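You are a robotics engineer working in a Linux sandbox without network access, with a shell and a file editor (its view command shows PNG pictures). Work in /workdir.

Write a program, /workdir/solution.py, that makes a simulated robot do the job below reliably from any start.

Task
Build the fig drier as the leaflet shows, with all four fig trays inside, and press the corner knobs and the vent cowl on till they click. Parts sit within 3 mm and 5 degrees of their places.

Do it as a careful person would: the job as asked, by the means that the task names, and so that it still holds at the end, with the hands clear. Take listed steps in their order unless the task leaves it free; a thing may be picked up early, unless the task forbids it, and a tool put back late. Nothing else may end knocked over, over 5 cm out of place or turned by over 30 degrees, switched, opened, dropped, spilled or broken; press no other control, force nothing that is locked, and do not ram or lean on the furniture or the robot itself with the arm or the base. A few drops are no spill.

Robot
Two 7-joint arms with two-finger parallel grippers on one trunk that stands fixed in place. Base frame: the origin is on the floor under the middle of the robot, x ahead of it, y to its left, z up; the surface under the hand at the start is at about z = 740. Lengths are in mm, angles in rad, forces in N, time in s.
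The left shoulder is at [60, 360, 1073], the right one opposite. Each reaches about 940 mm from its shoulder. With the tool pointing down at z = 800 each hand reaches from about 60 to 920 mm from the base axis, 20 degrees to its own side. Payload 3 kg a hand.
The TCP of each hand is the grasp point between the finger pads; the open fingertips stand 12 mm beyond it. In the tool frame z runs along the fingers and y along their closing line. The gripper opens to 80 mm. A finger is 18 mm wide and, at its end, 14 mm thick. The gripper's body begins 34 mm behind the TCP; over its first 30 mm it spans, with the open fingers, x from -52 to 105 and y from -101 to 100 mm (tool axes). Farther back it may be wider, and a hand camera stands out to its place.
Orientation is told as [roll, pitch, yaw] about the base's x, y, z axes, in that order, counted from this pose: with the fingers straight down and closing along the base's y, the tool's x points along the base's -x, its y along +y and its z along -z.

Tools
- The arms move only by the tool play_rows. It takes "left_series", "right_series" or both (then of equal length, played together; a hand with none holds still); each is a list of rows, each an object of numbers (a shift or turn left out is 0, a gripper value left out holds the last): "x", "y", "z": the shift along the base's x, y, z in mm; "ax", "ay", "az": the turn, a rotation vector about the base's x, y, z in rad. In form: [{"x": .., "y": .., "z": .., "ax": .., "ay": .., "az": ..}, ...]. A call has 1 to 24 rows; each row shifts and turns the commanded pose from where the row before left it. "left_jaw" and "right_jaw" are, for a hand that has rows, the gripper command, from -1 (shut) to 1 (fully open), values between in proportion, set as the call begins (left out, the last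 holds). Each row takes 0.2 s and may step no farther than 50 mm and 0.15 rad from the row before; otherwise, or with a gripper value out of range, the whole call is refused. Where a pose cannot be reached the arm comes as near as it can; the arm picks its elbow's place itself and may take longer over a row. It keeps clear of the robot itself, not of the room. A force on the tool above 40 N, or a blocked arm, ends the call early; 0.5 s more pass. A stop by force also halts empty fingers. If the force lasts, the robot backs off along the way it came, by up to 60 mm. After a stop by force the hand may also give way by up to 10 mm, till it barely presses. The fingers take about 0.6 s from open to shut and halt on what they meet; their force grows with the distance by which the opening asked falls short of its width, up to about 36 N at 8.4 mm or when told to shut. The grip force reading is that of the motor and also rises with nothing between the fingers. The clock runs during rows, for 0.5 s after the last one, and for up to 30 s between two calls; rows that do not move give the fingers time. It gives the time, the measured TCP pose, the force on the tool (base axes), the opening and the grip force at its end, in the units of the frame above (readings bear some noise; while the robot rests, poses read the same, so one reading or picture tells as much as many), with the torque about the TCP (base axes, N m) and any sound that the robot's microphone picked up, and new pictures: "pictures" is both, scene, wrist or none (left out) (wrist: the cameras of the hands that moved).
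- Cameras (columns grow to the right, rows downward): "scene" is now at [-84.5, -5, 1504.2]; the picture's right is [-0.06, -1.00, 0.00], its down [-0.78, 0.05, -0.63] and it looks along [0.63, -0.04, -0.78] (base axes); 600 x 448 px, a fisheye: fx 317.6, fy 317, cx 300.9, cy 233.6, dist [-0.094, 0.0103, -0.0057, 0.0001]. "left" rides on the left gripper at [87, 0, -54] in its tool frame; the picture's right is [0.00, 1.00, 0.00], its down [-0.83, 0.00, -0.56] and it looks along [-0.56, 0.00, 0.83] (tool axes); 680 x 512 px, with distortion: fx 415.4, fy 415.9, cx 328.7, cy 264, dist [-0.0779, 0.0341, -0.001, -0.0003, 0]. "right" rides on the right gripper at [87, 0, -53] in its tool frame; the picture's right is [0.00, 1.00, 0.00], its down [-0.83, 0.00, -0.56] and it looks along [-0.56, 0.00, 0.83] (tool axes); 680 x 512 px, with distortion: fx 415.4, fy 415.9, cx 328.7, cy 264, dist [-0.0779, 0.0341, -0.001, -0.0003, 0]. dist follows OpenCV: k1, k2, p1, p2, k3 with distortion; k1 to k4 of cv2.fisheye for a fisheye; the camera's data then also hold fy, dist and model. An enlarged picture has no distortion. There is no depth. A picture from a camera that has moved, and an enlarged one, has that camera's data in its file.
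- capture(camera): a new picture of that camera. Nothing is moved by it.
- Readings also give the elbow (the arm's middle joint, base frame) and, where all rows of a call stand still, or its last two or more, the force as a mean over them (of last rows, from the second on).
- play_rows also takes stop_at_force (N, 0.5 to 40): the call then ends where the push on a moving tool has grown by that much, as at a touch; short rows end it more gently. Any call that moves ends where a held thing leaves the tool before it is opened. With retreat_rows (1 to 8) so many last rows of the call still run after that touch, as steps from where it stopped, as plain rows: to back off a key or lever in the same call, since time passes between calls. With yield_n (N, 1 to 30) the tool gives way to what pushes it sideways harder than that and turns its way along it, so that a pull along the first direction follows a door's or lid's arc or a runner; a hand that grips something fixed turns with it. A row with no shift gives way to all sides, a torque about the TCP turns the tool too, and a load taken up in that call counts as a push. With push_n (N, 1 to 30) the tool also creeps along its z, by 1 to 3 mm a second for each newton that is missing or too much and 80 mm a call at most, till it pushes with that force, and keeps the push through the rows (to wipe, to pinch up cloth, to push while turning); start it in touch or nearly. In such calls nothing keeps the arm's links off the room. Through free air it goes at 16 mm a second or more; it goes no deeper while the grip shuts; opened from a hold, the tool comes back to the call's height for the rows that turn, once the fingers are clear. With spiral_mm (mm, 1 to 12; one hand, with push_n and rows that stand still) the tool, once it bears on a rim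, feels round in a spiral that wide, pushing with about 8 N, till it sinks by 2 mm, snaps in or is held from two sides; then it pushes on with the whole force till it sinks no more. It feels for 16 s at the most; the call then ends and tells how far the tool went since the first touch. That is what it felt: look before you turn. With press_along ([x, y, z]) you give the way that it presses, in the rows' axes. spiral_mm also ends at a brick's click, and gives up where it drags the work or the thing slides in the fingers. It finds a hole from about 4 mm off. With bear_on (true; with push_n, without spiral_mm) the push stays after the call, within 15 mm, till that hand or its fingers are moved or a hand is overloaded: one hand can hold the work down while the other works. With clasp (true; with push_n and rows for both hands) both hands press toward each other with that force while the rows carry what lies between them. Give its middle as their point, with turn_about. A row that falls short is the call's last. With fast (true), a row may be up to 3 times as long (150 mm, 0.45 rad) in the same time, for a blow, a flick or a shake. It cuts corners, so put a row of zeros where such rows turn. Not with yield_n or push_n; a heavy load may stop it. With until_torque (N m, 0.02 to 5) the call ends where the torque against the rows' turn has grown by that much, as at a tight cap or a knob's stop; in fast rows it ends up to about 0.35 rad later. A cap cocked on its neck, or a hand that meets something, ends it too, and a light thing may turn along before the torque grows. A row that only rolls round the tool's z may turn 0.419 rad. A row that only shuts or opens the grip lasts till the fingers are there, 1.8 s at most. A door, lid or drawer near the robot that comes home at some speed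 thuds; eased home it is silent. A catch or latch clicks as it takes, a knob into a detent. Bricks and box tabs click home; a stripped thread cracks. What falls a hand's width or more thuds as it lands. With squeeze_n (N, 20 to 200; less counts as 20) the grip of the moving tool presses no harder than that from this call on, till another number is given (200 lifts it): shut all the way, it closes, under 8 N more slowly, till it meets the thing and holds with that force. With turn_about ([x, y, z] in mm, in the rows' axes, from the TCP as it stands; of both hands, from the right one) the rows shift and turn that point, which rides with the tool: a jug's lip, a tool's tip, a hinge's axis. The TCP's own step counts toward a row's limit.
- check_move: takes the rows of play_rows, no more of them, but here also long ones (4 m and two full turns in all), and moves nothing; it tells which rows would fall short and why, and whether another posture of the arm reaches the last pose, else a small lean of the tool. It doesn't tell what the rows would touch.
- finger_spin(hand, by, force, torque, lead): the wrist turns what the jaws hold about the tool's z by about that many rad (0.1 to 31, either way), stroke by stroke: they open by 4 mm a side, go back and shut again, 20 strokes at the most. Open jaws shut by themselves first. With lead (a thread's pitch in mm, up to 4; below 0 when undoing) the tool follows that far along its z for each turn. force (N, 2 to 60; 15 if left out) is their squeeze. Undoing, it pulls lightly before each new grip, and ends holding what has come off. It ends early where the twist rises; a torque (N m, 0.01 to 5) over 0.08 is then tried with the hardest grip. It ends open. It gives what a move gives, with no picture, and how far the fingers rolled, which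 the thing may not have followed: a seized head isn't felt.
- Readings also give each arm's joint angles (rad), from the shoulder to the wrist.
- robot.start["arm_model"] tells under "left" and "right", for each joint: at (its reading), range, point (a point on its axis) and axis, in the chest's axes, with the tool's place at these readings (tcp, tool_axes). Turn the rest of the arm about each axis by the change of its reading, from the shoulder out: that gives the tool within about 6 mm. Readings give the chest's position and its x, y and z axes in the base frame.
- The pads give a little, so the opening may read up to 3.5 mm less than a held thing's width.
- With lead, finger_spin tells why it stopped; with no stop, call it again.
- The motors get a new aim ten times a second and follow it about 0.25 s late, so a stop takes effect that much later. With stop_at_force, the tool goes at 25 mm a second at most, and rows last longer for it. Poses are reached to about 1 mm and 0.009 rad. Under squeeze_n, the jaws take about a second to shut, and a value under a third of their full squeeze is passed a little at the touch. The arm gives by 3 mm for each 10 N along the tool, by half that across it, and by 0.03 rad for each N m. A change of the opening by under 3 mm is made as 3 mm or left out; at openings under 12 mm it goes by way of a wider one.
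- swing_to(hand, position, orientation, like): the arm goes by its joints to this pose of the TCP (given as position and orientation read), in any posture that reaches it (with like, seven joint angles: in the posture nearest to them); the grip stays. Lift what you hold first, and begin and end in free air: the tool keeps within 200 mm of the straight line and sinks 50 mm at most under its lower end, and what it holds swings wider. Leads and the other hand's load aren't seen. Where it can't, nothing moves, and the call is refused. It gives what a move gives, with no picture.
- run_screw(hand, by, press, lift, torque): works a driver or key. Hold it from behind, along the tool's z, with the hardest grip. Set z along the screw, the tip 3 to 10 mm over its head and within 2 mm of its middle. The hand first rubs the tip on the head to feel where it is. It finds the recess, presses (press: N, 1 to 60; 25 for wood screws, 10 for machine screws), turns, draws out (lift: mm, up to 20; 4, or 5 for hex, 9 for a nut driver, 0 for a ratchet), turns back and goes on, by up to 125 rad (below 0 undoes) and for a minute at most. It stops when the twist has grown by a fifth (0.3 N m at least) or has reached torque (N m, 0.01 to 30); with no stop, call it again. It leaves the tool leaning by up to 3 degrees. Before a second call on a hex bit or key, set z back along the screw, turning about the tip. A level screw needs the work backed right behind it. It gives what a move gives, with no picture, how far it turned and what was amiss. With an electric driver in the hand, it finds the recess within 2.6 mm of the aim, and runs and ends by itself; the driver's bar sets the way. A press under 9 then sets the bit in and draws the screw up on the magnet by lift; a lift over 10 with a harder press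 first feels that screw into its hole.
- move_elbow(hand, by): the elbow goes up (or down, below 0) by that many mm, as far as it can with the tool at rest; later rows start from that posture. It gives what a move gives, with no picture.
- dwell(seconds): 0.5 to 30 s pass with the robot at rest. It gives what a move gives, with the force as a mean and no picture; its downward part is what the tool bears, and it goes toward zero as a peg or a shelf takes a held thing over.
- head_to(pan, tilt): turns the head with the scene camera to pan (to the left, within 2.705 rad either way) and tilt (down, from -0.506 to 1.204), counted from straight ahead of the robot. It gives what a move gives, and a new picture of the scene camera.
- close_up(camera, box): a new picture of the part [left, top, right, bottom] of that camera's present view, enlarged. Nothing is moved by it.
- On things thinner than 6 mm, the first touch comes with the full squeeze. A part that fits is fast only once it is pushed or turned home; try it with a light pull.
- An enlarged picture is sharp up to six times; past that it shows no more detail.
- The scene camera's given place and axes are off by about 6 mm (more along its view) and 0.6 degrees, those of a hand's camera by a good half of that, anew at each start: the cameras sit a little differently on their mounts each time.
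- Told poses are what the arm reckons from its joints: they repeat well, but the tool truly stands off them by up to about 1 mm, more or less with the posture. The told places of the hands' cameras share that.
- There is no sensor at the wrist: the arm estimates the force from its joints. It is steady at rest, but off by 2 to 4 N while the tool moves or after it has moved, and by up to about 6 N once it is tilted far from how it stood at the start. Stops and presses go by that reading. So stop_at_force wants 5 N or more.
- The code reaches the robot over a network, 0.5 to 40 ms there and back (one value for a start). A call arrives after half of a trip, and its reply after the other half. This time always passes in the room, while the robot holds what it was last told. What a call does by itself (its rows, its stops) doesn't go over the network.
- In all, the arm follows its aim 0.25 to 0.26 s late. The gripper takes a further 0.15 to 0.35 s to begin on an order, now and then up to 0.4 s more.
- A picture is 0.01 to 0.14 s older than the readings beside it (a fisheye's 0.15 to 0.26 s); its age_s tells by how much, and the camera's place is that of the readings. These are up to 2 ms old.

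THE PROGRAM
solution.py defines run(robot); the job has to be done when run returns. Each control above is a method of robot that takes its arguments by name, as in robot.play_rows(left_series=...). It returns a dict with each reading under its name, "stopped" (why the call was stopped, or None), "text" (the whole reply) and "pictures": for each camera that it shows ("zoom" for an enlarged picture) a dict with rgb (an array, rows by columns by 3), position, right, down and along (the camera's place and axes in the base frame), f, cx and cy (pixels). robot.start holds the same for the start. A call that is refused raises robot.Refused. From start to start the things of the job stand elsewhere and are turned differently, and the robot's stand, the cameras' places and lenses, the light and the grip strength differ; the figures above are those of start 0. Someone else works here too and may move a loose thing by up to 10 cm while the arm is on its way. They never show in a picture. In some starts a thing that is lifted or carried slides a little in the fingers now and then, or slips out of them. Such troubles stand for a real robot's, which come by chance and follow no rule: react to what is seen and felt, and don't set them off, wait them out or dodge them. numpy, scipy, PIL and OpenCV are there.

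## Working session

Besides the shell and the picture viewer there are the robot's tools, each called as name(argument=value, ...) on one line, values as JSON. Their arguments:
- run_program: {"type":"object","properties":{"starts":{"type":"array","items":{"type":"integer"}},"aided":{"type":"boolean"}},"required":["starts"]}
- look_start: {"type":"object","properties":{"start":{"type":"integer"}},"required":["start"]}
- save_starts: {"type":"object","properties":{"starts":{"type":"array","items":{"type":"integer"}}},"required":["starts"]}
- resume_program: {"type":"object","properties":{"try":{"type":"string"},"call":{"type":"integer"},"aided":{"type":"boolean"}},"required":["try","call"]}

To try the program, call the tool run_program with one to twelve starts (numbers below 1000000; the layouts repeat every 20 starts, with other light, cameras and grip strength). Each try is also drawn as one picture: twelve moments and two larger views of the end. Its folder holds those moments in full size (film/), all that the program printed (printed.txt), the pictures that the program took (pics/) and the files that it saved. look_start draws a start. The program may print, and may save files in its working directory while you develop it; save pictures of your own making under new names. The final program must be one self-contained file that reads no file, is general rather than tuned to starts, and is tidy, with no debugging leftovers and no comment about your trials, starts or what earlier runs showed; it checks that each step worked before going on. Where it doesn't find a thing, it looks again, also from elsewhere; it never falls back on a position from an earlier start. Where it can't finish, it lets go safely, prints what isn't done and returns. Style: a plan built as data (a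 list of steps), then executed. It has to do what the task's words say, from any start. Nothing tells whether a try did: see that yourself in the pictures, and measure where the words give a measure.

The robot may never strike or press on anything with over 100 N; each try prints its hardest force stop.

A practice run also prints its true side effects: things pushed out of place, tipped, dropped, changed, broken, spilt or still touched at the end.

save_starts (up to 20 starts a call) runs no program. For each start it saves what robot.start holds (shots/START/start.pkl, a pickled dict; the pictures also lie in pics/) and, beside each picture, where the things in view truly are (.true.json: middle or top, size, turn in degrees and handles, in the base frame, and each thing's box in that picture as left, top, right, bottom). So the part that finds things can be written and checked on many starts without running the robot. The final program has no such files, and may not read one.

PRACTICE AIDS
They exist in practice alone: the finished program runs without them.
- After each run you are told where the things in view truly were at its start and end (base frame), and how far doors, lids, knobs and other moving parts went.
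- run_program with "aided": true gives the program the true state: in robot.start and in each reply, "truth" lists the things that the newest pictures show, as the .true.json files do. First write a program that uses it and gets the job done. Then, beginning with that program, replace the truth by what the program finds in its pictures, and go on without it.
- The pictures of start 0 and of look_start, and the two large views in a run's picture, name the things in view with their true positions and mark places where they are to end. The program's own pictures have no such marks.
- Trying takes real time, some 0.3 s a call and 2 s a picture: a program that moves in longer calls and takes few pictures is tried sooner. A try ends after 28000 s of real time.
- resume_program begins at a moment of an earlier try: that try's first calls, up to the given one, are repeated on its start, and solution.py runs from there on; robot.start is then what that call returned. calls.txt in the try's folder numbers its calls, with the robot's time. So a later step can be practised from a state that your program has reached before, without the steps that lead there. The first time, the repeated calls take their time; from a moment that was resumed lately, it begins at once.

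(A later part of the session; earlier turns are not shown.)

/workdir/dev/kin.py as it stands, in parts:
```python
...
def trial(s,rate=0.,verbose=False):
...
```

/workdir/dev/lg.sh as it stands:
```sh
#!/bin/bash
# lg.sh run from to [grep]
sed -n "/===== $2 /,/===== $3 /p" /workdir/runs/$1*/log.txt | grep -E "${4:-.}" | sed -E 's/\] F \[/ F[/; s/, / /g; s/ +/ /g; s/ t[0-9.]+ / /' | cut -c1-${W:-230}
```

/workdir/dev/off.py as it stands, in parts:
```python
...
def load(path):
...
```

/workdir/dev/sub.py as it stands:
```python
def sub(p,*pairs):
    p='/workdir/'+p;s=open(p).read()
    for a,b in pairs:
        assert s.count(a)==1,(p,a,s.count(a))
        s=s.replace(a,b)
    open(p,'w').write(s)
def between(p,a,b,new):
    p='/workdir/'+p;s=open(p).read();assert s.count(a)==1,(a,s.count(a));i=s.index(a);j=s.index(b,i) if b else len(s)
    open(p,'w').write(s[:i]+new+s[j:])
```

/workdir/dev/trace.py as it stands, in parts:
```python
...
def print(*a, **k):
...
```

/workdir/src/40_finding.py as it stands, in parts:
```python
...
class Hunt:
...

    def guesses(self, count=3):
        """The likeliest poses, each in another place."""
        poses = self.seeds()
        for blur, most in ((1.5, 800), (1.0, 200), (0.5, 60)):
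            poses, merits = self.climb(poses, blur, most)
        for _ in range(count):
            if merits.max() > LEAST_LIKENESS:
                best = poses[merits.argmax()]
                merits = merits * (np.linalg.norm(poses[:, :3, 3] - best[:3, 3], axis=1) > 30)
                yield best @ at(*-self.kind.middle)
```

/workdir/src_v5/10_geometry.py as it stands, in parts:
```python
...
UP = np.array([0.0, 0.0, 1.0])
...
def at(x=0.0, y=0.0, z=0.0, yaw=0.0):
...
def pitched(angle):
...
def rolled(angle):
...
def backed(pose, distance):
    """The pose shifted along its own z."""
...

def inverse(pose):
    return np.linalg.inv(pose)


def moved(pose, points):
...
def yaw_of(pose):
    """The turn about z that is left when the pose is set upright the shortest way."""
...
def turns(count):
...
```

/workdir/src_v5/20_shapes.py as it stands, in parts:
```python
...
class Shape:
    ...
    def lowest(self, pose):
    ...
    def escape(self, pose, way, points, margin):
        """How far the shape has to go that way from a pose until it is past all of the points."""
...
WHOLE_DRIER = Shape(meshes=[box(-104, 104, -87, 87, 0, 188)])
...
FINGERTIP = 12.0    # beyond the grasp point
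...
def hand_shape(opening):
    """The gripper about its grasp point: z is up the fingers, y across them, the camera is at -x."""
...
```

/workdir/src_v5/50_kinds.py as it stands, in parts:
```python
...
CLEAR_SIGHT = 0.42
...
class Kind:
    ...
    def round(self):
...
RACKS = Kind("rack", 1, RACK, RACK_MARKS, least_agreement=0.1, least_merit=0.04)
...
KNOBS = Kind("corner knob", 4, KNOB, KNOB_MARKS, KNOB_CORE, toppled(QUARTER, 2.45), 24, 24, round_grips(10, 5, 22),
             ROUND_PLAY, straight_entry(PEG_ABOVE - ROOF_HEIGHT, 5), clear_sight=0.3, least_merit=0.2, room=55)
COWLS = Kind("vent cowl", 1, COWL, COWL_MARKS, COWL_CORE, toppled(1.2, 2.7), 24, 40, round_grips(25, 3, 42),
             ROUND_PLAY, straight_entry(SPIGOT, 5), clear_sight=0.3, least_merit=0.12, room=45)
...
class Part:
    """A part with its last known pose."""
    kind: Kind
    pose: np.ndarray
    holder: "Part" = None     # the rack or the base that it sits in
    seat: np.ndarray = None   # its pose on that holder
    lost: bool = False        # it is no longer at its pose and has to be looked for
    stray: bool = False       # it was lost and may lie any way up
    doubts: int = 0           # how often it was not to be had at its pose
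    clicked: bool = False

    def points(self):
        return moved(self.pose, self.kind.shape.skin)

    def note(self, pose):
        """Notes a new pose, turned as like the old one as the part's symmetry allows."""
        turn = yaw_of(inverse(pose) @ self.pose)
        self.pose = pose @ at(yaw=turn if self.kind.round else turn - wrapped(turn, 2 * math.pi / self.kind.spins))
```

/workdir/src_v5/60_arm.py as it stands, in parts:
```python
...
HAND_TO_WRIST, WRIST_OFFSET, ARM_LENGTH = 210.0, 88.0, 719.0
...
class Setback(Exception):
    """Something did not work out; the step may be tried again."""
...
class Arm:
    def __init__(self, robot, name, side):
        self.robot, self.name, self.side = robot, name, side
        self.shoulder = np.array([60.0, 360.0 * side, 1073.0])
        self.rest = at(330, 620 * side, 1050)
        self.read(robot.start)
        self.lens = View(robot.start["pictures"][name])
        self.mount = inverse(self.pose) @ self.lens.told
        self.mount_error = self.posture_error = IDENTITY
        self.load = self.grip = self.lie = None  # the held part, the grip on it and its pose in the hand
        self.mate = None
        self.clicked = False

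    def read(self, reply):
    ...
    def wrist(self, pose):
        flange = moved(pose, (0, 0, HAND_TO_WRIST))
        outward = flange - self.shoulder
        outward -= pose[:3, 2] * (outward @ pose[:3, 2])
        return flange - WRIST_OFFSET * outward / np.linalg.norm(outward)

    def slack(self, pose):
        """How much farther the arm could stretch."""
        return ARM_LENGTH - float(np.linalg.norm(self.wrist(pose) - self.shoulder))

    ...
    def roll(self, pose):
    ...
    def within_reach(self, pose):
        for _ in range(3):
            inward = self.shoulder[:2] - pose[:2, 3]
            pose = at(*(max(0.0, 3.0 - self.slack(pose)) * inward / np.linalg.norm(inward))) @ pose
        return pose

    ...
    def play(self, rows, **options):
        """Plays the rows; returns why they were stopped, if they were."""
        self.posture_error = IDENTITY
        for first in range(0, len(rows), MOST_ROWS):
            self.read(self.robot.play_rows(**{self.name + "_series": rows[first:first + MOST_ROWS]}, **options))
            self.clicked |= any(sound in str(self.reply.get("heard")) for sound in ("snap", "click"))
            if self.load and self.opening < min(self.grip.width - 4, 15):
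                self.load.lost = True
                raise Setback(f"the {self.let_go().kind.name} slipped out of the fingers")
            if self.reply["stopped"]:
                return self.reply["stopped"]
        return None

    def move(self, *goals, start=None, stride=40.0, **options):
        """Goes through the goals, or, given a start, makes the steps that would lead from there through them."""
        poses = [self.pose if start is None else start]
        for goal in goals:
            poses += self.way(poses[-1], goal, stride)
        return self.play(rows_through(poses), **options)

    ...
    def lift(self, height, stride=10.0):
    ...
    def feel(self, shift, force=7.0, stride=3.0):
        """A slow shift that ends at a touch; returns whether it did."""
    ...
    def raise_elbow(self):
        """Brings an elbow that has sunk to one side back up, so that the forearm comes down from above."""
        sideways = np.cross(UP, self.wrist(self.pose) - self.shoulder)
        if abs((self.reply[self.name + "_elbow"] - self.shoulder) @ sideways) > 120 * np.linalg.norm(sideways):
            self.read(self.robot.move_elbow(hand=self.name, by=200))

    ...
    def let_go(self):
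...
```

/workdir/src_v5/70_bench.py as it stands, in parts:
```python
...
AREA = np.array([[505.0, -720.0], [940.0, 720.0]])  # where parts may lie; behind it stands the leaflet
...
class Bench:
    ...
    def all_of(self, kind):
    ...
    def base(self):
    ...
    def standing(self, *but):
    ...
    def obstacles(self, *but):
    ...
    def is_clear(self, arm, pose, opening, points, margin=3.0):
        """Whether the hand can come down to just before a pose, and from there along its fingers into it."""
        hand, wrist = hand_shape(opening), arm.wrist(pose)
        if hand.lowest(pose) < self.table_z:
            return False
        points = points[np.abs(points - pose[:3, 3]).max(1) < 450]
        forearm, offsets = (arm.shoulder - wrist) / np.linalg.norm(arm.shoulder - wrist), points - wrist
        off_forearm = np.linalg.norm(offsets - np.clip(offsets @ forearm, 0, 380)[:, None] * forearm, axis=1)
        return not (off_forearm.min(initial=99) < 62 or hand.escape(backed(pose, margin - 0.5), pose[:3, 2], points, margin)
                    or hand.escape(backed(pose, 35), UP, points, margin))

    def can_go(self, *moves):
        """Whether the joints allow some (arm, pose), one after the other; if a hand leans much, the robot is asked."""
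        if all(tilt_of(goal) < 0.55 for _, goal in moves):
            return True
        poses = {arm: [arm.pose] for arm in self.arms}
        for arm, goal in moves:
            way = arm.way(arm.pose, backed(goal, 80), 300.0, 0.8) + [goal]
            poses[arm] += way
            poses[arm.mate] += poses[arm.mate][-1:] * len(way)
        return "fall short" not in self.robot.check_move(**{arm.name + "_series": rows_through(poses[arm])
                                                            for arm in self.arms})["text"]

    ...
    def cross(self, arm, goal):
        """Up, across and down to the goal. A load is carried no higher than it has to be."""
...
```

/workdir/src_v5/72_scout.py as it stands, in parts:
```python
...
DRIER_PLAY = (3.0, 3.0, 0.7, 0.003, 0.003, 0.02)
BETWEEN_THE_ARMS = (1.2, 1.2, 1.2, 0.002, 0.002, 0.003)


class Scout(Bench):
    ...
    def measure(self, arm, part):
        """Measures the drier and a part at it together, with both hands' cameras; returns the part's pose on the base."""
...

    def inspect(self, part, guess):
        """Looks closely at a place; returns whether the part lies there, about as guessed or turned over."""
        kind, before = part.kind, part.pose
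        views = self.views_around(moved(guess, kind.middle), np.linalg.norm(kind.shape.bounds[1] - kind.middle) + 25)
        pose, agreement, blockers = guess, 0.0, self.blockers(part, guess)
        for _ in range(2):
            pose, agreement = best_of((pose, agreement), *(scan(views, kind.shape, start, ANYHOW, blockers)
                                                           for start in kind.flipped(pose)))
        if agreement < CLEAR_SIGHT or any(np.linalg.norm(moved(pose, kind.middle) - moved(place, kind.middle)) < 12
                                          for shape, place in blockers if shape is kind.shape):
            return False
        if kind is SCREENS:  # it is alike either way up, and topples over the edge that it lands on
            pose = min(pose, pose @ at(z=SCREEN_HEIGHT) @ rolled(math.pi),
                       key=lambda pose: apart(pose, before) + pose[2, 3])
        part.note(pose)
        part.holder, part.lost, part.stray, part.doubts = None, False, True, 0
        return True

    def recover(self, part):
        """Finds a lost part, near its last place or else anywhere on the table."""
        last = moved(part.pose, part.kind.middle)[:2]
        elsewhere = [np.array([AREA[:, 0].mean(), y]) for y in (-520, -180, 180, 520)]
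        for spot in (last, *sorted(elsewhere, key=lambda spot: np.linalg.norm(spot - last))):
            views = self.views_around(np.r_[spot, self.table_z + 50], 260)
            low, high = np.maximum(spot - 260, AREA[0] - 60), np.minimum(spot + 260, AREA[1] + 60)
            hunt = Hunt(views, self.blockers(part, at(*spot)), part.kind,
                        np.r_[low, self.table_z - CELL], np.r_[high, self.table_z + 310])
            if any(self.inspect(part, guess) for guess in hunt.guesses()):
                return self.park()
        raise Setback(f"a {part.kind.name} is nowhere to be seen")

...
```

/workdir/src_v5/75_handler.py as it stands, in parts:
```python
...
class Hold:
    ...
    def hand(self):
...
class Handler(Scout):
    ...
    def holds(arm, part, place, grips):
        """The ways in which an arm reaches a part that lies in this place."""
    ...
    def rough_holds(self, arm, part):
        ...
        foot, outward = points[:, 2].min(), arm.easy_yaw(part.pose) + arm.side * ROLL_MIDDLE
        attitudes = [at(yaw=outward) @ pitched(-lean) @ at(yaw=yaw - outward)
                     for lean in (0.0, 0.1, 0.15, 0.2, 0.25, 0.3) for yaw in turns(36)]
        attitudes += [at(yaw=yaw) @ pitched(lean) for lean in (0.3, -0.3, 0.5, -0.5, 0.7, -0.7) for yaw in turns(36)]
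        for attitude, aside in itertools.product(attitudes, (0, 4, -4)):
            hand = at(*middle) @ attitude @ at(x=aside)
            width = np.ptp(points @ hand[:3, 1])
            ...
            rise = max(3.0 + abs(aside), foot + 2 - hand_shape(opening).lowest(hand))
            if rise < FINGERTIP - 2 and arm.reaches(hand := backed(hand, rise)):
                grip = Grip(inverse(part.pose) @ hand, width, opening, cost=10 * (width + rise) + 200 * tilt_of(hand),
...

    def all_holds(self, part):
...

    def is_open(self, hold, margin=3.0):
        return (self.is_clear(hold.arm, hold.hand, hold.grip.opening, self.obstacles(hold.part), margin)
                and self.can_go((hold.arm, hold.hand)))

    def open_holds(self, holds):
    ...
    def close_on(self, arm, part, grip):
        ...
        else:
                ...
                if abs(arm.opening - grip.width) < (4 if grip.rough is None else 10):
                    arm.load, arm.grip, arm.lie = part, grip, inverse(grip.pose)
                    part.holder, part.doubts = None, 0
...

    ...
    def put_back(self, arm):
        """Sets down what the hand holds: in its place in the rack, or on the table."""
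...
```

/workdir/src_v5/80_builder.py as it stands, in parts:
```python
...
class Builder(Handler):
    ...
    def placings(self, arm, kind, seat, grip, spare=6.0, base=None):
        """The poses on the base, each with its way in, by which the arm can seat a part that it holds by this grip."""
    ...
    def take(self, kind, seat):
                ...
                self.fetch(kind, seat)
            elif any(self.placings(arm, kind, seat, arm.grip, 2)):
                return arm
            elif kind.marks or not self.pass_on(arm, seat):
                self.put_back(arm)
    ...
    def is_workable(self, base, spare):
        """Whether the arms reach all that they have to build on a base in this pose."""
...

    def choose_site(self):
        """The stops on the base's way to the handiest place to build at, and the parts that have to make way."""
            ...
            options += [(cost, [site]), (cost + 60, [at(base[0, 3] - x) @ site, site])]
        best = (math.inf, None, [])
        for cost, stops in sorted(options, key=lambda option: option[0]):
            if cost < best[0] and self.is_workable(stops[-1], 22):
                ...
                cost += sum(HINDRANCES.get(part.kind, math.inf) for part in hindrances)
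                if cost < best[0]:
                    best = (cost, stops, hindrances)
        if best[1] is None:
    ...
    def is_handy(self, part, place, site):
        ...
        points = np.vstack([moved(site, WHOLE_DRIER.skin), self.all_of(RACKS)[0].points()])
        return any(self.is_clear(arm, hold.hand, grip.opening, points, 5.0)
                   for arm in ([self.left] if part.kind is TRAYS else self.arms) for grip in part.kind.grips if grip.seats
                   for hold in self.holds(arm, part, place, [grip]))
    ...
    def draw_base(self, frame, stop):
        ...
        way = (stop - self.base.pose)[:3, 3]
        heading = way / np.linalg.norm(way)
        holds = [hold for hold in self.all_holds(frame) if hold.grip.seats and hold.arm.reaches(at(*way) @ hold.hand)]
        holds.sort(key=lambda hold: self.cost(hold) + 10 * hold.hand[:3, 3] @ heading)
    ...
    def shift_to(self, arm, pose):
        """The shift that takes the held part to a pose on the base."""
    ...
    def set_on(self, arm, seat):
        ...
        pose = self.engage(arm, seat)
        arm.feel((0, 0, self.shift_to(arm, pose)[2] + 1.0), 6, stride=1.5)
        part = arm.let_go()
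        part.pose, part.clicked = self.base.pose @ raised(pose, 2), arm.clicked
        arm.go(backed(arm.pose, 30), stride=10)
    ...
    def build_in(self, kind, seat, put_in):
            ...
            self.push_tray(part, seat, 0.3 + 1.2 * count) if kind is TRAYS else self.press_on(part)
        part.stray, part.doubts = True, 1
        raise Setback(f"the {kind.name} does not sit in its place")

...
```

```bash
cd /workdir && python3 - <<'E'
exec(open('dev/sub.py').read())
sub('src/60_arm.py',
('''            if self.load and self.opening < min(self.grip.width - 4, 15):
                self.load.lost = True
                raise Setback(f"the {self.let_go().kind.name} slipped out of the fingers")
''','''            for arm in (self, self.mate):
                arm.check_load(self.reply)
'''),
('''    def move(self, *goals, start=None''','''    def check_load(self, reply):
        if self.load and (reply[self.name + "_width"] < min(self.grip.width - 4, 15)
                          or f"({self.name} hand): the held thing left" in str(reply["stopped"])):
            self.read(reply)
            self.load.lost = True
            raise Setback(f"the {self.let_go().kind.name} slipped out of the fingers")

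    def move(self, *goals, start=None'''),
('''        self.mate = None
''','''        self.tries = 0                           # at seating it from that grip
        self.mate = None
'''),
('''    def slack(self, pose):''','''    def forearm_gap(self, pose, points):
        """How far the nearest of the points is from the forearm, which bulges to the left at the wrist."""
        wrist = self.wrist(pose)
        along = unit(self.shoulder - wrist)
        gaps = []
        for aside, length, radius in ((0, 380, 58), (78, 60, 52)):
            offsets = points - wrist - aside * unit(np.cross(along, pose[:3, 2]))
            gaps.append(np.linalg.norm(offsets - np.clip(offsets @ along, 0, length)[:, None] * along, axis=1) - radius)
        return float(np.min(gaps, initial=np.inf))

    def slack(self, pose):'''),
('''        outward -= pose[:3, 2] * (outward @ pose[:3, 2])
        return flange - WRIST_OFFSET * outward / np.linalg.norm(outward)''','''        return flange - WRIST_OFFSET * unit(outward - pose[:3, 2] * (outward @ pose[:3, 2]))'''),
('''            inward = self.shoulder[:2] - pose[:2, 3]
            pose = at(*(max(0.0, 3.0 - self.slack(pose)) * inward / np.linalg.norm(inward))) @ pose''','''            pose = at(*(max(0.0, 3.0 - self.slack(pose)) * unit(self.shoulder[:2] - pose[:2, 3]))) @ pose'''),
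('''        sideways = np.cross(UP, self.wrist(self.pose) - self.shoulder)
        if abs((self.reply[self.name + "_elbow"] - self.shoulder) @ sideways) > 120 * np.linalg.norm(sideways):''','''        sideways = unit(np.cross(UP, self.wrist(self.pose) - self.shoulder))
        if abs((self.reply[self.name + "_elbow"] - self.shoulder) @ sideways) > 120:'''))
sub('src/10_geometry.py',('''def inverse(pose):''','''def unit(vector):
    return vector / np.linalg.norm(vector)


def inverse(pose):'''))
between('src/70_bench.py','        hand, wrist = hand_shape(opening), arm.wrist(pose)','    def can_go','''        hand = hand_shape(opening)
        if hand.lowest(pose) < self.table_z:
            return False
        points = points[np.abs(points - pose[:3, 3]).max(1) < 450]
        return not (arm.forearm_gap(pose, points) < margin + 2 or hand.escape(backed(pose, 35), UP, points, margin)
                    or hand.escape(backed(pose, margin - 0.5), pose[:3, 2], points, margin))

''')
sub('src/75_handler.py',('''arm.load, arm.grip, arm.lie = part, grip, inverse(grip.pose)''','''arm.load, arm.grip, arm.lie, arm.tries = part, grip, inverse(grip.pose), 0'''))
sub('src/80_builder.py',
('''            elif any(self.placings(arm, kind, seat, arm.grip, 2)):
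                return arm
''','''            elif any(self.placings(arm, kind, seat, arm.grip, 2)) and not (kind.marks and arm.tries > 1):
                arm.tries += 1
                return arm
'''),
('''        heading = way / np.linalg.norm(way)
''','''        heading = unit(way)
'''),
('''        arm.feel((0, 0, self.shift_to(arm, pose)[2] + 1.0), 6, stride=1.5)
        part = arm.let_go()
''','''        for force in (6, 14):
            arm.feel((0, 0, self.shift_to(arm, pose)[2] + 1.0), force, stride=1.5)
            if force > 6:
                self.measure(arm, arm.load)
            if self.shift_to(arm, pose)[2] > -5.5:
                break
        else:  # it would fall off
            arm.lift(20)
            self.put_back(arm)
            raise Setback("it sticks on the way in")
        part = arm.let_go()
'''),
('''        part.stray, part.doubts = True, 1
''','''        part.stray, part.doubts, part.lost = True, 1, kind.round
'''))
sub('src/50_kinds.py',('''    clicked: bool = False
''','''    searches: int = 0         # how often it was looked for in vain
    clicked: bool = False
'''))
sub('src/40_finding.py',('def guesses(self, count=3):','def guesses(self, count):'))
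sub('src/72_scout.py',
('''        if agreement < CLEAR_SIGHT or any(np.linalg.norm(moved(pose, kind.middle) - moved(place, kind.middle)) < 12
                                          for shape, place in blockers if shape is kind.shape):
            return False
''','''        if agreement < CLEAR_SIGHT or not self.may_lie(part, pose):
            return False
'''),
('''    def inspect(self, part, guess):''','''    def may_lie(self, part, pose):
        """Whether a pose is neither in the table, nor at the leaflet, nor that of another such part."""
        middle = moved(pose, part.kind.middle)
        return middle[2] > self.table_z and middle[0] < AREA[1, 0] + 10 \\
            and all(np.linalg.norm(middle - moved(other.pose, part.kind.middle)) > 12
                    for other in self.standing(part) if other.kind is part.kind and not other.lost)

    def inspect(self, part, guess):'''),
('''part.holder, part.lost, part.stray, part.doubts = None, False, True, 0''','''part.holder, part.lost, part.stray, part.doubts, part.searches = None, False, True, 0, 0'''),
('''        for spot in (last, *sorted(elsewhere, key=lambda spot: np.linalg.norm(spot - last))):
''','''        spots = [last, *sorted(elsewhere, key=lambda spot: np.linalg.norm(spot - last))]
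        part.searches += 1
        for spot in spots if part.searches <= MOST_SEARCHES else ():
'''),
('''            if any(self.inspect(part, guess) for guess in hunt.guesses()):''','''            if any(self.may_lie(part, guess) and self.inspect(part, guess) for guess in hunt.guesses(3 * part.searches)):'''),
('''BETWEEN_THE_ARMS = (1.2, 1.2, 1.2, 0.002, 0.002, 0.003)
''','''BETWEEN_THE_ARMS = (1.2, 1.2, 1.2, 0.002, 0.002, 0.003)
MOST_SEARCHES = 3
'''))
E
cat dev/kin.py | head -150
```

```text
# kinematic test bed: the real planner on a mock robot. usage: kin.py first last [drop rate] [v]
exec(open('/workdir/dev/map.py').read().split("\nif __name__")[0])
import collections,traceback
W=type('W',(),{})()
def inside(shape,pose,points,margin):
    p=moved(inverse(pose),points); lo,hi=shape.bounds
    p=p[((p>lo-margin)&(p<hi+margin)).all(1)]
    if not len(p): return False
    return any(((p>a-margin)&(p<c+margin)).all(1).any() for a,c in shape.boxes) or any(((np.hypot(p[:,0]-x,p[:,1]-y)<r+margin)&(p[:,2]>z0-margin)&(p[:,2]<z1+margin)).any() for x,y,z0,z1,r in shape.rods)
def hull(kind,pose): return cv2.convexHull(np.float32(moved(pose,kind.shape.skin)[:,:2]))[:,0]
def fits(b,part,pose,gap):
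    h=hull(part.kind,pose)
    if h[:,0].min()<511 or h[:,0].max()>(975 if part.kind is BASES else 940) or abs(h[:,1]-W.c).max()>640: return False
    for o in b.parts:
        if o is part or o.holder or apart(o.pose,pose)>450 or o in (b.left.load,b.right.load): continue
        g=hull(o.kind,W.true.get(o,o.pose))
        if cv2.intersectConvexConvex(h,g)[0]>0 or max(max(cv2.pointPolygonTest(g,tuple(map(float,p)),True) for p in h),max(cv2.pointPolygonTest(h,tuple(map(float,p)),True) for p in g))>-gap: return False
    return True
def rest(kind,rng,tilt=None):
    if kind is KNOBS: t=rng.choice([0,QUARTER,QUARTER,math.pi,2.45]) if tilt is None else 0 if tilt<.7 else QUARTER if tilt<2.2 else math.pi
    elif kind is COWLS: t=rng.choice([0,1.2,1.2,2.7]) if tilt is None else 0 if tilt<.55 else 1.2 if tilt<2 else 2.7
    elif kind is FRAMES: t=rng.choice([-QUARTER,QUARTER])
    elif kind is SCREENS: t=QUARTER
    else: t=0
    p=at(yaw=rng.uniform(-3.14,3.14))@pitched(t)@at(*-kind.middle)
    return raised(p,740-kind.shape.lowest(p))
def drop(b,part,where,tilt=None,spread=25):
    for i in range(3000):
        pose=at(*(where[:2]+W.rng.normal(size=2)*(spread+i/15)))@rest(part.kind,W.rng,tilt)
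        if fits(b,part,pose,1): break
    W.true[part]=pose; note(f"drop {part.kind.name} {moved(pose,part.kind.middle).round()[:2]} tilt {tilt_of(pose):.1f}")
def note(t): W.log.append(t); W.verbose and print('   ',t)
def stack(n=4):
    f=sys._getframe(2); out=[]
    while f and len(out)<n:
        if f.f_code.co_name not in ('play','move','go','lift'): out.append(f.f_code.co_name)
        f=f.f_back
    return '<'.join(out)
def play(self,rows,**o):
    b=W.b; W.calls+=1
    for row in rows:
        s=np.array([row.get(k,0.) for k in ('x','y','z','ax','ay','az')])
        assert np.linalg.norm(s[:3])<=50 and np.linalg.norm(s[3:])<=.15,('row',s)
        p=self.pose.copy(); p[:3,:3]=Rotation.from_rotvec(s[3:]).as_matrix()@p[:3,:3]; p[:3,3]+=s[:3]; self.pose=p
        if 'stop_at_force' not in o and s.any():
            skin=moved(p,self.body().skin[::2]); load=moved(self.held(),self.load.kind.shape.skin) if self.load else None
            if skin[:,2].min()<739 or load is not None and load[:,2].min()<738: W.hits.add(f"table {stack()}")
            if inside(self.mate.body(),self.mate.pose,skin,0): W.hits.add(f"mate {stack()}")
            for q in b.standing():
                if apart(q.pose,p)<380 and not q.lost:
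                    if inside(q.kind.shape,q.pose,skin,-2.) and 'press_on' not in stack(1): W.hits.add(f"hand-{q.kind.name} {stack()}")
                    if load is not None and 'draw_base' not in stack() and inside(q.kind.shape,q.pose,load,-2.) and not (q.kind in (RACKS,BASES) and self.load.kind in (FRAMES,SCREENS) and any(w in stack(2) for w in('pick','put_down'))): W.hits.add(f"{self.load.kind.name}-{q.kind.name} {stack()}")
            if self.load and W.countdown is not None:
                W.countdown-=1
                if W.countdown<0:
                    W.countdown=None; part=self.load; part.lost=True; self.let_go(); drop(b,part,moved(part.pose,part.kind.middle))
                    raise Setback('slip')
    if self.name+'_jaw' in o: self.opening=max((o[self.name+'_jaw']+1)*40,W.width if 'close_on' in stack(2) else 0)
Arm.play=play; Arm.raise_elbow=Arm.untwist=lambda s:None
def press(self,force): self.clicked=True; return 3.
Arm.press=press
_close=Handler.close_on
def close_on(self,arm,part,grip):
    W.width=grip.width; first=not part.stray; _close(self,arm,part,grip)
    W.verbose and print('    grip',arm.name,part.kind.name,'rough' if grip.rough is not None else part.kind.grips.index(grip),arm.pose[:3,3].round(),'%.2f'%tilt_of(arm.pose),stack(3))
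    W.grips+=1
    W.countdown=int(W.rng.integers(2,30)) if first and 'draw_base' not in stack(1) and W.rng.random()<W.rate else None
Handler.close_on=close_on
_put=Handler.put_down
def put_down(self,arm,pose):
    part=arm.load; _put(self,arm,pose)
    if part.lost:
        if part.kind.round and part.kind.grips and arm.grip.rough is not None: W.true[part]=pose
        else: drop(self,part,moved(pose,part.kind.middle),tilt_of(pose),4)
    else: part.pose=pose
Handler.put_down=put_down
def visit(self,arm,part,yaw=0.):
    if part.holder: self.travel(arm,self.overhead(arm,arm.looking_at(moved(part.holder.pose,90*UP),400,yaw))); return True
    self.travel(arm,self.overhead(arm,at(*part.pose[:3,3],yaw)@at(x=-60)))
    if part is W.moved:
        W.moved=None
        for i in range(200):
            a=W.rng.uniform(0,6.3); pose=at(*W.rng.uniform(50,100)*np.array([math.cos(a),math.sin(a)]))@part.pose@at(yaw=W.rng.normal()*.1)
            if fits(self,part,pose,8) and pose[0,3]<870: part.pose=pose; note(f"moved {part.kind.name} {pose[:2,3].round()}"); break
    return True
def measure(self,arm,part):
    if part is arm.load: part.pose=arm.held()
    return inverse(self.base.pose)@part.pose
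def recover(self,part):
    part.pose=W.true.pop(part); part.holder,part.lost,part.stray,part.doubts=None,False,True,0; self.park()
Scout.visit,Scout.measure,Scout.recover=visit,measure,recover
Scout.sight=lambda *a:True; Scout.sight_load=Scout.locate=lambda *a:None
def make(s):
    rng=W.rng; W.true={}
    if s<20:
        b=full(s); W.c=b.all_of(RACKS)[0].pose[1,3]+255
        if s==12: b.parts.append(Part(KNOBS,at(855,-142,740)))
    else:
        b=full(0); W.c=c=rng.choice([-50,0,50,100]); rack=Part(RACKS,at(835,c-255,740,QUARTER))
        b.parts=[rack]+[Part(k,rack.pose@t,rack,t) for k,T in ((FRAMES,FRAMES_IN_RACK),(SCREENS,SCREENS_IN_RACK)) for t in T]
    U=rng.uniform; c=W.c
    G={BASES:lambda:at(U(650,865) if rng.random()<.4 else U(750,815),c+rng.normal()*15,740,rng.choice([0,QUARTER])+rng.normal()*.07),
       ROOFS:lambda:at(U(616,650),c+U(-285,-199),740,QUARTER+rng.normal()*.07),
       TRAYS:lambda:at(U(586,877),c+(U(190,510) if rng.random()<.9 else U(-30,190)),740,QUARTER+rng.normal()*.45),
       COWLS:lambda:at(U(564,891),c+U(-524,-384),740),
       KNOBS:lambda:at(U(522,900),c+(U(-596,-330) if rng.random()<.7 else U(-330,40)),740)}
    for kind,g in G.items():
        n=0
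        while len(b.all_of(kind))<kind.count:
            p=Part(kind,g()); n+=1
            if n>3000: return make(s)
            if kind is BASES and p.pose[1,1]<p.pose[0,1]: p.pose=p.pose@at(yaw=math.pi)
            if fits(b,p,p.pose,3 if kind.round else 10): b.parts.append(p)
    P=b.obstacles(); b.known_area=np.array([[517,max(c-635,-720)],[min(P[:,0].max(),940),min(c+635,720)]])
    for arm in b.arms: arm.pose=arm.rest
    b.robot.Refused=type('R',(Exception,),{})
    return b
def trial(s,rate=0.,verbose=False):
    W.rng=np.random.default_rng(s); W.log=[]; W.hits=set(); W.verbose=verbose; W.countdown=None; W.rate=rate; W.calls=W.grips=0; W.width=0
    W.b=b=make(s); loose=[p for p in b.parts if p.kind.marks and p.kind is not RACKS]
    W.moved=loose[W.rng.integers(len(loose))] if s>=20 and W.rng.random()<.6 else None
    t=time.time(); first=drawmap(b,title=str(s)); res='ok'
    for n,(name,action,*args) in list(enumerate(PLAN))[4:]:
        verbose and print(n,name,'%.0fs'%(time.time()-t)); seen=collections.Counter()
        for _ in range(TRIES):
            try: action(b,*args); break
            except Setback as e:
                seen[str(e)]+=1; note(f"{n}: {e}")
                if str(e)!='slip' and seen[str(e)]>1: res=f'FAIL {n}: {e}'; break
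            except Exception: res='CRASH '+traceback.format_exc()[-500:]; break
        else: res=f'FAIL {n} tries'
        if res!='ok': break
    print(s,res,'%.0fs'%(time.time()-t),'grips',W.grips,[l for l in W.log if 'slip' not in l][-3:] if res!='ok' else '',sorted(W.hits)[:3] or '',flush=True)
    if res!='ok': os.makedirs('/tmp/kin',exist_ok=True); cv2.imwrite(f'/tmp/kin/{s}.png',np.hstack([first,drawmap(b,title=res[:60])]))
    return b
import os
_o=outline
def outline(kind,pose): return np.c_[hull(kind,pose),np.zeros(len(hull(kind,pose)))]
if __name__=='__main__':
    a=sys.argv; S=[int(x) for x in a[1].split(',') if x] if ',' in a[1] else range(*map(int,a[1].split(':')))
    for s in S: trial(s,float(a[2]) if len(a)>2 else 0.,len(a)>3)
```

```bash
cd /workdir && export OMP_NUM_THREADS=1 && (timeout 560 python3 dev/kin.py 0:10 > /tmp/k1.txt 2>&1 & timeout 560 python3 dev/kin.py 10:20 > /tmp/k2.txt 2>&1; wait); cat /tmp/k1.txt /tmp/k2.txt | cut -c1-250
```

```text
0 ok 6s grips 17  
1 ok 5s grips 16  
2 ok 3s grips 15  
3 ok 4s grips 16  
4 ok 5s grips 16  
5 ok 5s grips 16  
6 ok 4s grips 15  
7 ok 3s grips 15  
8 ok 3s grips 15  
9 ok 10s grips 18  
10 ok 3s grips 15  
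11 ok 4s grips 16  
12 FAIL 19: no corner knob can be reached 13s grips 14 ['19: no corner knob can be reached', '19: no corner knob can be reached'] 
13 ok 5s grips 16  
14 ok 3s grips 15  
15 ok 5s grips 16  
16 ok 4s grips 16  
17 ok 6s grips 17  
18 ok 5s grips 16  
19 ok 3s grips 15  
```

View /tmp/kin/12.png

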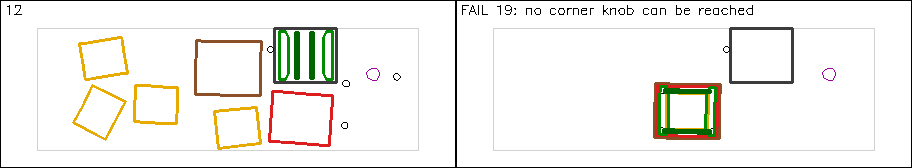

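```bash
cd /workdir && cat > /tmp/t3.py <<'E'
import sys; sys.argv=['x']
exec(open('/workdir/dev/kin.py').read().split("if __name__=='__main__':\n    a=sys")[0])
b=trial(12)
k=[p for p in b.parts if p.kind is KNOBS and not p.holder][0]
print(k.pose[:3,3], b.base.pose[:3,3], yaw_of(b.base.pose), b.all_of(RACKS)[0].pose[:3,3])
H=b.all_holds(k); P=b.obstacles(k); print(len(H))
R=[]
for h in H:
    hand=hand_shape(h.grip.opening); pose=h.hand
    ok=hand.lowest(pose)>=b.table_z and not (hand.escape(backed(pose,35),UP,P,1) or hand.escape(backed(pose,.5),pose[:3,2],P,1))
    if ok: R.append((h.arm.forearm_gap(pose,P),h.arm.name,np.degrees(yaw_of(pose)),pose[:3,2].round(2),h.arm.wrist(pose).round(),h.arm.slack(pose),h.grip.rough is not None))
R.sort(key=lambda r:-r[0]); print(len(R))
for r in R[:8]: print(r)
E
python3 /tmp/t3.py
```

```text
12 FAIL 19: no corner knob can be reached 13s grips 14 ['19: no corner knob can be reached', '19: no corner knob can be reached'] 
[ 855. -142.  740.] [648.87 -11.   740.  ] 1.5533430342749532 [ 835. -255.  740.]
313
0
```

```bash
cd /workdir && cat > /tmp/t3.py <<'E'
import sys; sys.argv=['x']
exec(open('/workdir/dev/kin.py').read().split("if __name__=='__main__':\n    a=sys")[0])
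b=trial(12)
k=[p for p in b.parts if p.kind is KNOBS and not p.holder][0]
H=b.all_holds(k); P=b.obstacles(k); print(len(H))
for h in H:
    hand=hand_shape(h.grip.opening); pose=h.hand
    if abs(abs(np.degrees(yaw_of(pose)))-90)<6:
        who=[q.kind.name[-5:] for q in b.standing(k) if hand.escape(backed(pose,35),UP,q.points(),1) or hand.escape(backed(pose,.5),pose[:3,2],q.points(),1)]
        print(h.arm.name[0],'%.0f'%np.degrees(yaw_of(pose)),pose[:3,2].round(2),pose[:3,3].round(),'slack %.0f gap %.0f'%(h.arm.slack(pose),h.arm.forearm_gap(pose,P)),who)
for yaw in (90,-90):
  for lean in (0,.1,.2,.3,.4):
    pose=at(855,-142,757,.27)@pitched(-lean)@at(yaw=np.radians(yaw)-.27); print(yaw,lean,b.right.slack(pose),b.right.roll(pose),b.right.forearm_gap(pose,P))
E
python3 /tmp/t3.py
```

```text
12 FAIL 19: no corner knob can be reached 13s grips 14 ['19: no corner knob can be reached', '19: no corner knob can be reached'] 
313
90 0 -24.9380476427541 0.5181611526615066 3.901728897817314
90 0.1 -6.133901077255928 0.5181611526615066 -8.670770568992339
90 0.2 11.012518870641316 0.5181611526615066 -21.474821859434055
90 0.3 26.200867591043448 0.5181611526615066 -27.817282732109078
90 0.4 39.14351230241641 0.5181611526615066 -42.974306829315466
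-90 0 -24.9380476427541 -2.6234315009282865 3.901728897817314
-90 0.1 -6.133901077255928 -2.6234315009282865 -8.670770568992339
-90 0.2 11.012518870641316 -2.6234315009282865 -21.474821859434055
-90 0.3 26.200867591043448 -2.6234315009282865 -27.817282732109078
-90 0.4 39.14351230241641 -2.6234315009282865 -42.974306829315466
```

```bash
cd /workdir && for r in 033_start12 028_start12 036_start32; do echo == $r; grep -E "grip .*knob|!!!|part corner" runs/$r/log.txt | cut -c1-170 | head -14; done; grep -E "blocked" runs/036_start32/log.txt | head -3 | cut -c1-260; W=220 dev/lg.sh 036_start32 19 20 | head -14
```

```text
== 033_start12
6    part corner knob [ 741.15 -392.66  739.94  154.38] true [742.0, -394.0] z740.0 yaw171.0 tilt0
6    part corner knob [ 600.41 -388.39  739.94  150.25] true [601.0, -389.0] z740.0 yaw172.0 tilt0
6    part corner knob [ 763.62 -562.32  739.96  146.3 ] true [764.0, -563.0] z740.0 yaw121.0 tilt0
6    part corner knob [ 851.9  -139.71  739.93  171.31] true [742.0, -394.0] z740.0 yaw171.0 tilt0
40    part corner knob [ 763.79 -562.74  739.58  146.09] true [764.0, -563.0] z740.0 yaw121.0 tilt0
40    part corner knob [ 601.99 -388.19  739.55  150.06] true [601.0, -389.0] z740.0 yaw172.0 tilt0
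40    part corner knob [ 742.78 -393.65  739.55  154.18] true [742.0, -394.0] z740.0 yaw171.0 tilt0
40    part corner knob [ 856.   -141.97  739.54  171.18] true [742.0, -394.0] z740.0 yaw171.0 tilt0
382   grip right corner knob 20  tilt 0.00
420   grip right corner knob 20  tilt 0.00
453   grip right corner knob 20  tilt 0.00
478 !!! press corner knob 4 on till it clicks: no corner knob can be reached
478 !!! press corner knob 4 on till it clicks: no corner knob can be reached
478 !!! press corner knob 4 on till it clicks: no corner knob can be reached
== 028_start12
6    part corner knob [ 600.49 -388.37  739.94  150.27] true [601.0, -389.0] z740.0 yaw172.0 tilt0
6    part corner knob [ 763.89 -562.41  739.96  146.29] true [764.0, -563.0] z740.0 yaw121.0 tilt0
6    part corner knob [ 741.51 -392.88  739.96  154.36] true [742.0, -394.0] z740.0 yaw171.0 tilt0
6    part corner knob [ 851.69 -139.95  739.98  171.45] true [742.0, -394.0] z740.0 yaw171.0 tilt0
40    part corner knob [ 602.81 -388.63  739.22  150.08] true [601.0, -389.0] z740.0 yaw172.0 tilt0
40    part corner knob [ 743.69 -393.95  739.24  154.16] true [742.0, -394.0] z740.0 yaw171.0 tilt0
40    part corner knob [ 765.03 -563.14  739.24  146.07] true [764.0, -563.0] z740.0 yaw121.0 tilt0
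40    part corner knob [ 856.4  -142.02  739.2   171.07] true [742.0, -394.0] z740.0 yaw171.0 tilt0
326 !!! set the roof on the pegs: the drier roof is not where it was
355   grip right corner knob 20  tilt 0.00
392   grip right corner knob 20  tilt 0.00
394 !!! press corner knob 2 on till it clicks: the right arm was stopped in row 1 (right hand): the force on the tool passed its limit at 40 N (the readings are from afte
399   grip right corner knob 20  tilt 0.00
401 !!! press corner knob 2 on till it clicks: the right arm was stopped in row 1 (right hand): the force on the tool passed its limit at 40 N (the readings are from afte
== 036_start32
92    part corner knob [ 599.9  -387.39  739.75  150.71] true [601.0, -389.0] z740.0 yaw172.0 tilt0
92    part corner knob [ 761.89 -563.1   739.81  146.58] true [764.0, -563.0] z740.0 yaw121.0 tilt0
92    part corner knob [ 740.8  -393.12  739.79  154.79] true [742.0, -394.0] z740.0 yaw171.0 tilt0
92    part corner knob [ 853.91 -141.77  739.9   171.73] true [855.0, -142.0] z740.0 yaw-80.0 tilt0
127 !!! inspect fig tray True q [52.9 52.9 28.2 27.7] mid [593.5 -30.2 748.4] tilt 0 true [594.0, -31.0] z740.0 yaw-84.0 tilt0 29s
456   grip right corner knob 20  tilt 0.00
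488   grip right corner knob 20  tilt 0.00
524   grip right corner knob 20  tilt 0.00
556   grip right corner knob rough  tilt 0.20
564 !!! press corner knob 4 on till it clicks: the fingers met something beside the corner knob
571   grip right corner knob rough  tilt 0.20
576 !!! press corner knob 4 on till it clicks: the fingers met something beside the corner knob
589 !!! inspect corner knob True q [59.1 57.7 57.4 57.1] mid [854.5 -140.3 749.0] tilt 1 true [855.0, -142.0] z740.0 yaw-80.0 tilt0 21s
595   grip right corner knob rough  tilt 0.20
563 feel<close_on r t833.4 7 [  5.    1.4 -25.5] -> [856.5, -137.3, 782.3] [-0.217, -0.061, 1.569] F [-1.4, 1.1, -1.6] w 34.3 STOP stopped in row 7 (right hand): the arm was blocked (forearm on something outside); the commanded pose is now the measured one 
575 feel<close_on r t854.2 7 [  5.    1.4 -25.5] -> [857.0, -137.4, 781.8] [-0.215, -0.065, 1.575] F [-1.0, 1.5, -2.9] w 34.1 STOP stopped in row 7 (right hand): the arm was blocked (forearm on something outside); the commanded pose is now the measured one 
598 feel<close_on r t914.7 7 [  5.    1.4 -25.5] -> [857.8, -139.3, 784.4] [-0.215, -0.061, 1.58] F [-0.3, 1.3, -2.9] w 33.6 STOP stopped in row 7 (right hand): the arm was blocked (forearm on something outside); the commanded pose is now the measured one 
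550 ===== 19 press corner knob 4 on till it clicks 888s
551 set_jaws<pick r 2 [0. 0. 0.] -> [581.9 -88.7 966.9] [0.0 -0.004 0.494 F[-0.6 0.6 -2.5] w 79.7 
552 cross<travel r 9 [ 258.4 -115.8 5.1] -> [840.2 -204.4 972.4] [-0.002 0.002 1.569 F[-0.9 1.8 -1.1] w 79.7 
553 fit candidates<visit KNOB q=0.63 [854.3 -141.7 739.9 -0.0 0.0 -96.5] d [6.2 0.1 -0.0 -0.0 0.0 -0.0] true [855.0 -142.0] z740.0 yaw-80.0 tilt0
554 set_jaws<pick r 2 [0. 0. 0.] -> [840.2 -204.4 972.5] [-0.002 0.002 1.569 F[-0.9 1.7 -1.2] w 34.3 
555 cross<travel r 6 [ 5.5 64.4 5.7] -> [846.4 -139.8 978.1] [-0.192 -0.051 1.571 F[-0.4 2.2 -2.3] w 34.3 
556 cross<travel r 5 [ -0.7 -0.2 -183.9] -> [845.7 -139.5 794.0] [-0.196 -0.051 1.581 F[1.1 1.2 -2.0] w 34.3 
556 grip right corner knob rough tilt 0.20
557 fit sight<close_on KNOB q=0.72 [854.5 -142.3 739.5 -0.0 0.0 171.7] d [-0.3 0.6 -0.5 0.0 0.0 0.0] true [855.0 -142.0] z740.0 yaw-80.0 tilt0
558 settle<close_on r 1 [ 1.9 -0.7 -9.1] -> [847.1 -139.7 785.2] [-0.187 -0.05 1.572 F[0.1 2.2 -1.3] w 34.3 
559 settle<close_on r 1 [0. 0. 0.] -> [847.5 -140.7 785.6] [-0.197 -0.051 1.573 F[0.6 2.0 -1.2] w 34.3 
560 settle<close_on r 1 [ 0. 0. -1.] -> [847.6 -140.3 784.2] [-0.197 -0.051 1.573 F[0.3 1.7 -0.8] w 34.3 
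561 settle<close_on r 1 [0. 0. 1.] -> [847.6 -140.3 785.6] [-0.197 -0.051 1.573 F[0.5 2.1 -1.5] w 34.3 
562 settle<close_on r 1 [ 0. 0. -1.] -> [847.6 -140.5 784.5] [-0.197 -0.051 1.573 F[0.5 2.4 -0.7] w 34.3 
```

```bash
cd /workdir && python3 - <<'E'
exec(open('dev/sub.py').read())
between('src/75_handler.py','        attitudes = [at(yaw=outward) @ pitched(-lean)','        for attitude, aside in','''        attitudes = [at(yaw=outward) @ pitched(-lean) @ rolled(sway) @ at(yaw=yaw - outward)
                     for lean in (0.0, 0.1, 0.15, 0.2, 0.25, 0.3) for sway in (0.0, 0.2, -0.2) for yaw in turns(36)]
        attitudes += [at(yaw=yaw) @ pitched(lean) for lean in (0.5, -0.5, 0.7, -0.7) for yaw in turns(36)]
''')
sub('src/75_handler.py',('if rise < FINGERTIP - 2 and','if rise < FINGERTIP - 1 and'))
E
cat > /tmp/t3.py <<'E'
import sys; sys.argv=['x']
exec(open('/workdir/dev/kin.py').read().split("if __name__=='__main__':\n    a=sys")[0])
b=trial(12,0,True)
k=[p for p in b.parts if p.kind is KNOBS and not p.holder]
if k:
  k=k[0]
  t=time.time();H=b.all_holds(k); print(len(H),time.time()-t); rack=b.all_of(RACKS)[0]
  H=[h for h in H if b.is_clear(h.arm,h.hand,h.grip.opening,rack.points(),1.)]; print(len(H),time.time()-t)
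  for h in H: print(h.arm.name[0],'%.0f'%np.degrees(yaw_of(h.hand)),h.hand[:3,2].round(2),h.hand[:3,3].round(),'slack %.0f'%h.arm.slack(h.hand),[round(h.arm.forearm_gap(h.hand,moved(at(0,dy)@b.base.pose,WHOLE_DRIER.skin))) for dy in (0,20,40,60)])
  for dy in range(0,140,20): print(dy,[b.is_workable(at(dx,dy)@b.base.pose,22) for dx in (0,-20,-40)])
E
python3 /tmp/t3.py | tail -50
```

```text
4 clear a place to build at 0s
    grip left fig tray 1 [537. -37. 757.] 0.00 pick<shift<move_aside
5 peg the nearer side frame into the base 5s
    grip right side frame 0 [ 815. -340.  898.] 0.00 pick<fetch<take
6 draw the base within reach 5s
    grip right side frame 7 [831. -86. 895.] 0.10 draw_base<site_base<trial
7 peg the other side frame into the base 10s
    grip right side frame 1 [ 815. -180.  898.] 0.00 pick<fetch<take
8 bring out the parts that the drier would hide 11s
9 slide the back screen down 13s
    grip right fly screen 0 [ 835. -280.  885.] 0.00 pick<fetch<take
10 slide fig tray 1 in 13s
    grip left fig tray 1 [614. 243. 757.] 0.00 pick<fetch<take
11 slide fig tray 2 in 14s
    grip left fig tray 1 [620. 378. 757.] 0.00 pick<fetch<take
12 slide fig tray 3 in 14s
    grip left fig tray 1 [769. 406. 757.] 0.00 pick<fetch<take
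13 slide fig tray 4 in 14s
    grip left fig tray 1 [832. 247. 757.] 0.00 pick<fetch<take
14 slide the front screen down 14s
    grip right fly screen 1 [ 835. -230.  885.] 0.00 pick<fetch<take
15 set the roof on the pegs 14s
    grip right drier roof 1 [ 625. -243.  762.] 0.00 pick<fetch<take
16 press corner knob 1 on till it clicks 14s
    grip right corner knob 20 [ 601. -389.  755.] 0.00 pick<fetch<take
17 press corner knob 2 on till it clicks 15s
    grip right corner knob 20 [ 742. -394.  755.] 0.00 pick<fetch<take
18 press corner knob 3 on till it clicks 15s
    grip right corner knob 20 [ 764. -563.  755.] 0.00 pick<fetch<take
19 press corner knob 4 on till it clicks 15s
    grip right corner knob rough [ 854. -140.  760.] 0.28 pick<shift<bring_nearer
    grip right corner knob 19 [ 697. -201.  756.] 0.15 pick<fetch<take
20 press the vent cowl on till it clicks 24s
    grip right vent cowl 20 [ 772. -484.  768.] 0.00 pick<fetch<take
21 take the hands clear 24s
12 ok 24s grips 17  
```

```bash
cd /workdir && export OMP_NUM_THREADS=1 && (timeout 570 python3 dev/kin.py 20:70 > /tmp/k1.txt 2>&1 & timeout 570 python3 dev/kin.py 70:120 > /tmp/k2.txt 2>&1; wait); cat /tmp/k1.txt /tmp/k2.txt | wc -l; cat /tmp/k1.txt /tmp/k2.txt | grep -vE "ok [0-9]+s grips [0-9]+ +$" | cut -c1-250
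```

```text
100
54 ok 5s grips 16  ['hand-side frame slide_in<build_in<trial<<module>']
70 ok 4s grips 15  ['hand-side frame slide_in<build_in<trial<<module>']
80 FAIL 19: no corner knob can be reached 6s grips 13 ['19: no corner knob can be reached', '19: no corner knob can be reached'] 
85 FAIL 19: no corner knob can be reached 4s grips 13 ['19: no corner knob can be reached', '19: no corner knob can be reached'] 
108 FAIL 19: no corner knob can be reached 6s grips 14 ['moved fig tray [850. 100.]', '19: no corner knob can be reached', '19: no corner knob can be reached'] 
```

```bash
cd /workdir && python3 -c "
import cv2,numpy as np
cv2.imwrite('pics/m.png',np.vstack([cv2.imread(f'/tmp/kin/{s}.png') for s in (80,85,108)]))"
```

```text
(no output)
```

View /workdir/pics/m.png

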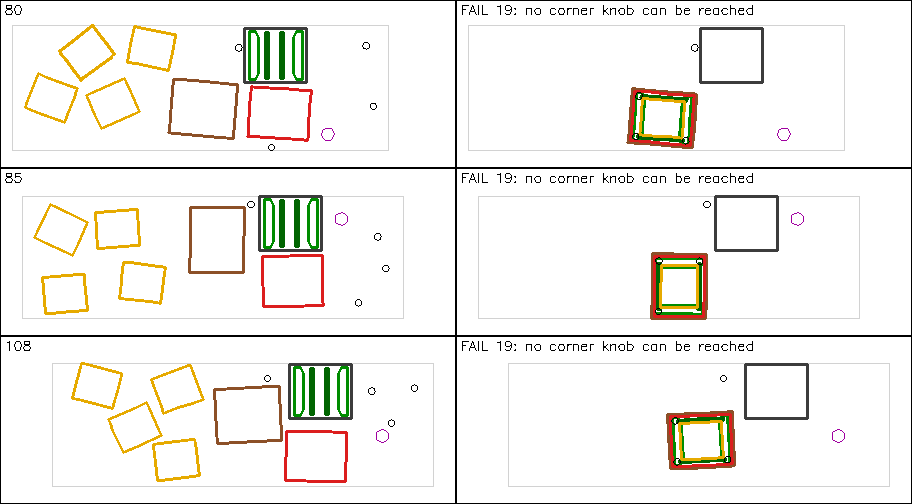

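```bash
cd /workdir && python3 - <<'E'
exec(open('dev/sub.py').read())
sub('src/80_builder.py',
('''    def choose_site(self):''','''    def last_chances(self):
        """For each small part that is hemmed in now, the ways to take it once the rack is empty."""
        rack = self.all_of(RACKS)[0].points()
        for part in (*self.all_of(KNOBS), *self.all_of(COWLS)):
            if not any(self.is_open(hold) for arm in self.arms for hold in self.holds(arm, part, part.pose, part.kind.grips)):
                yield [hold for hold in self.all_holds(part) if hold.is_clear(self, rack, 1.0)]

    def choose_site(self):'''),
('''        best = (math.inf, None, [])
''','''        best, chances = (math.inf, None, []), list(filter(None, self.last_chances()))
'''),
('''                if cost < best[0]:
                    best = (cost, stops, hindrances)''','''                drier = moved(stops[-1], WHOLE_DRIER.skin)
                if cost < best[0]:
                    cost += sum(400 for holds in chances if not any(hold.is_clear(self, drier, 6.0) for hold in holds))
                    best = min(best, (cost, stops, hindrances), key=lambda option: option[0])'''))
sub('src/80_builder.py',('hold.is_clear(self, rack, 1.0)','self.is_clear_hold(hold, rack, 1.0)'),('hold.is_clear(self, drier, 6.0)','self.is_clear_hold(hold, drier, 6.0)'),
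('''        return any(self.is_clear(arm, hold.hand, grip.opening, points, 5.0)
''','''        return any(self.is_clear_hold(hold, points, 5.0)
'''))
sub('src/75_handler.py',('''    def is_open(self, hold, margin=3.0):
        return (self.is_clear(hold.arm, hold.hand, hold.grip.opening, self.obstacles(hold.part), margin)
                and self.can_go((hold.arm, hold.hand)))
''','''    def is_clear_hold(self, hold, points, margin):
        return self.is_clear(hold.arm, hold.hand, hold.grip.opening, points, margin)

    def is_open(self, hold, margin=3.0):
        return self.is_clear_hold(hold, self.obstacles(hold.part), margin) and self.can_go((hold.arm, hold.hand))
'''))
E
export OMP_NUM_THREADS=1; (timeout 570 python3 dev/kin.py 80,85,108, > /tmp/k1.txt 2>&1 & timeout 570 python3 dev/kin.py 0:20 > /tmp/k2.txt 2>&1; wait); cat /tmp/k1.txt /tmp/k2.txt | cut -c1-250
```

```text
80 FAIL 19: no corner knob can be reached 6s grips 13 ['19: no corner knob can be reached', '19: no corner knob can be reached'] 
85 FAIL 19: no corner knob can be reached 5s grips 13 ['19: no corner knob can be reached', '19: no corner knob can be reached'] 
108 FAIL 19: no corner knob can be reached 23s grips 14 ['moved fig tray [850. 100.]', '19: no corner knob can be reached', '19: no corner knob can be reached'] 
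0 ok 9s grips 17  
1 ok 6s grips 16  
2 ok 4s grips 15  
3 ok 17s grips 16  
4 ok 6s grips 16  
5 ok 6s grips 16  
6 ok 5s grips 15  
7 ok 4s grips 15  
8 ok 4s grips 15  
9 ok 12s grips 18  
10 ok 4s grips 15  
11 ok 5s grips 16  
12 ok 23s grips 17  
13 ok 6s grips 16  
14 ok 4s grips 15  
15 ok 6s grips 16  
16 ok 5s grips 16  
17 ok 7s grips 17  
18 ok 6s grips 16  
19 ok 4s grips 15  
```

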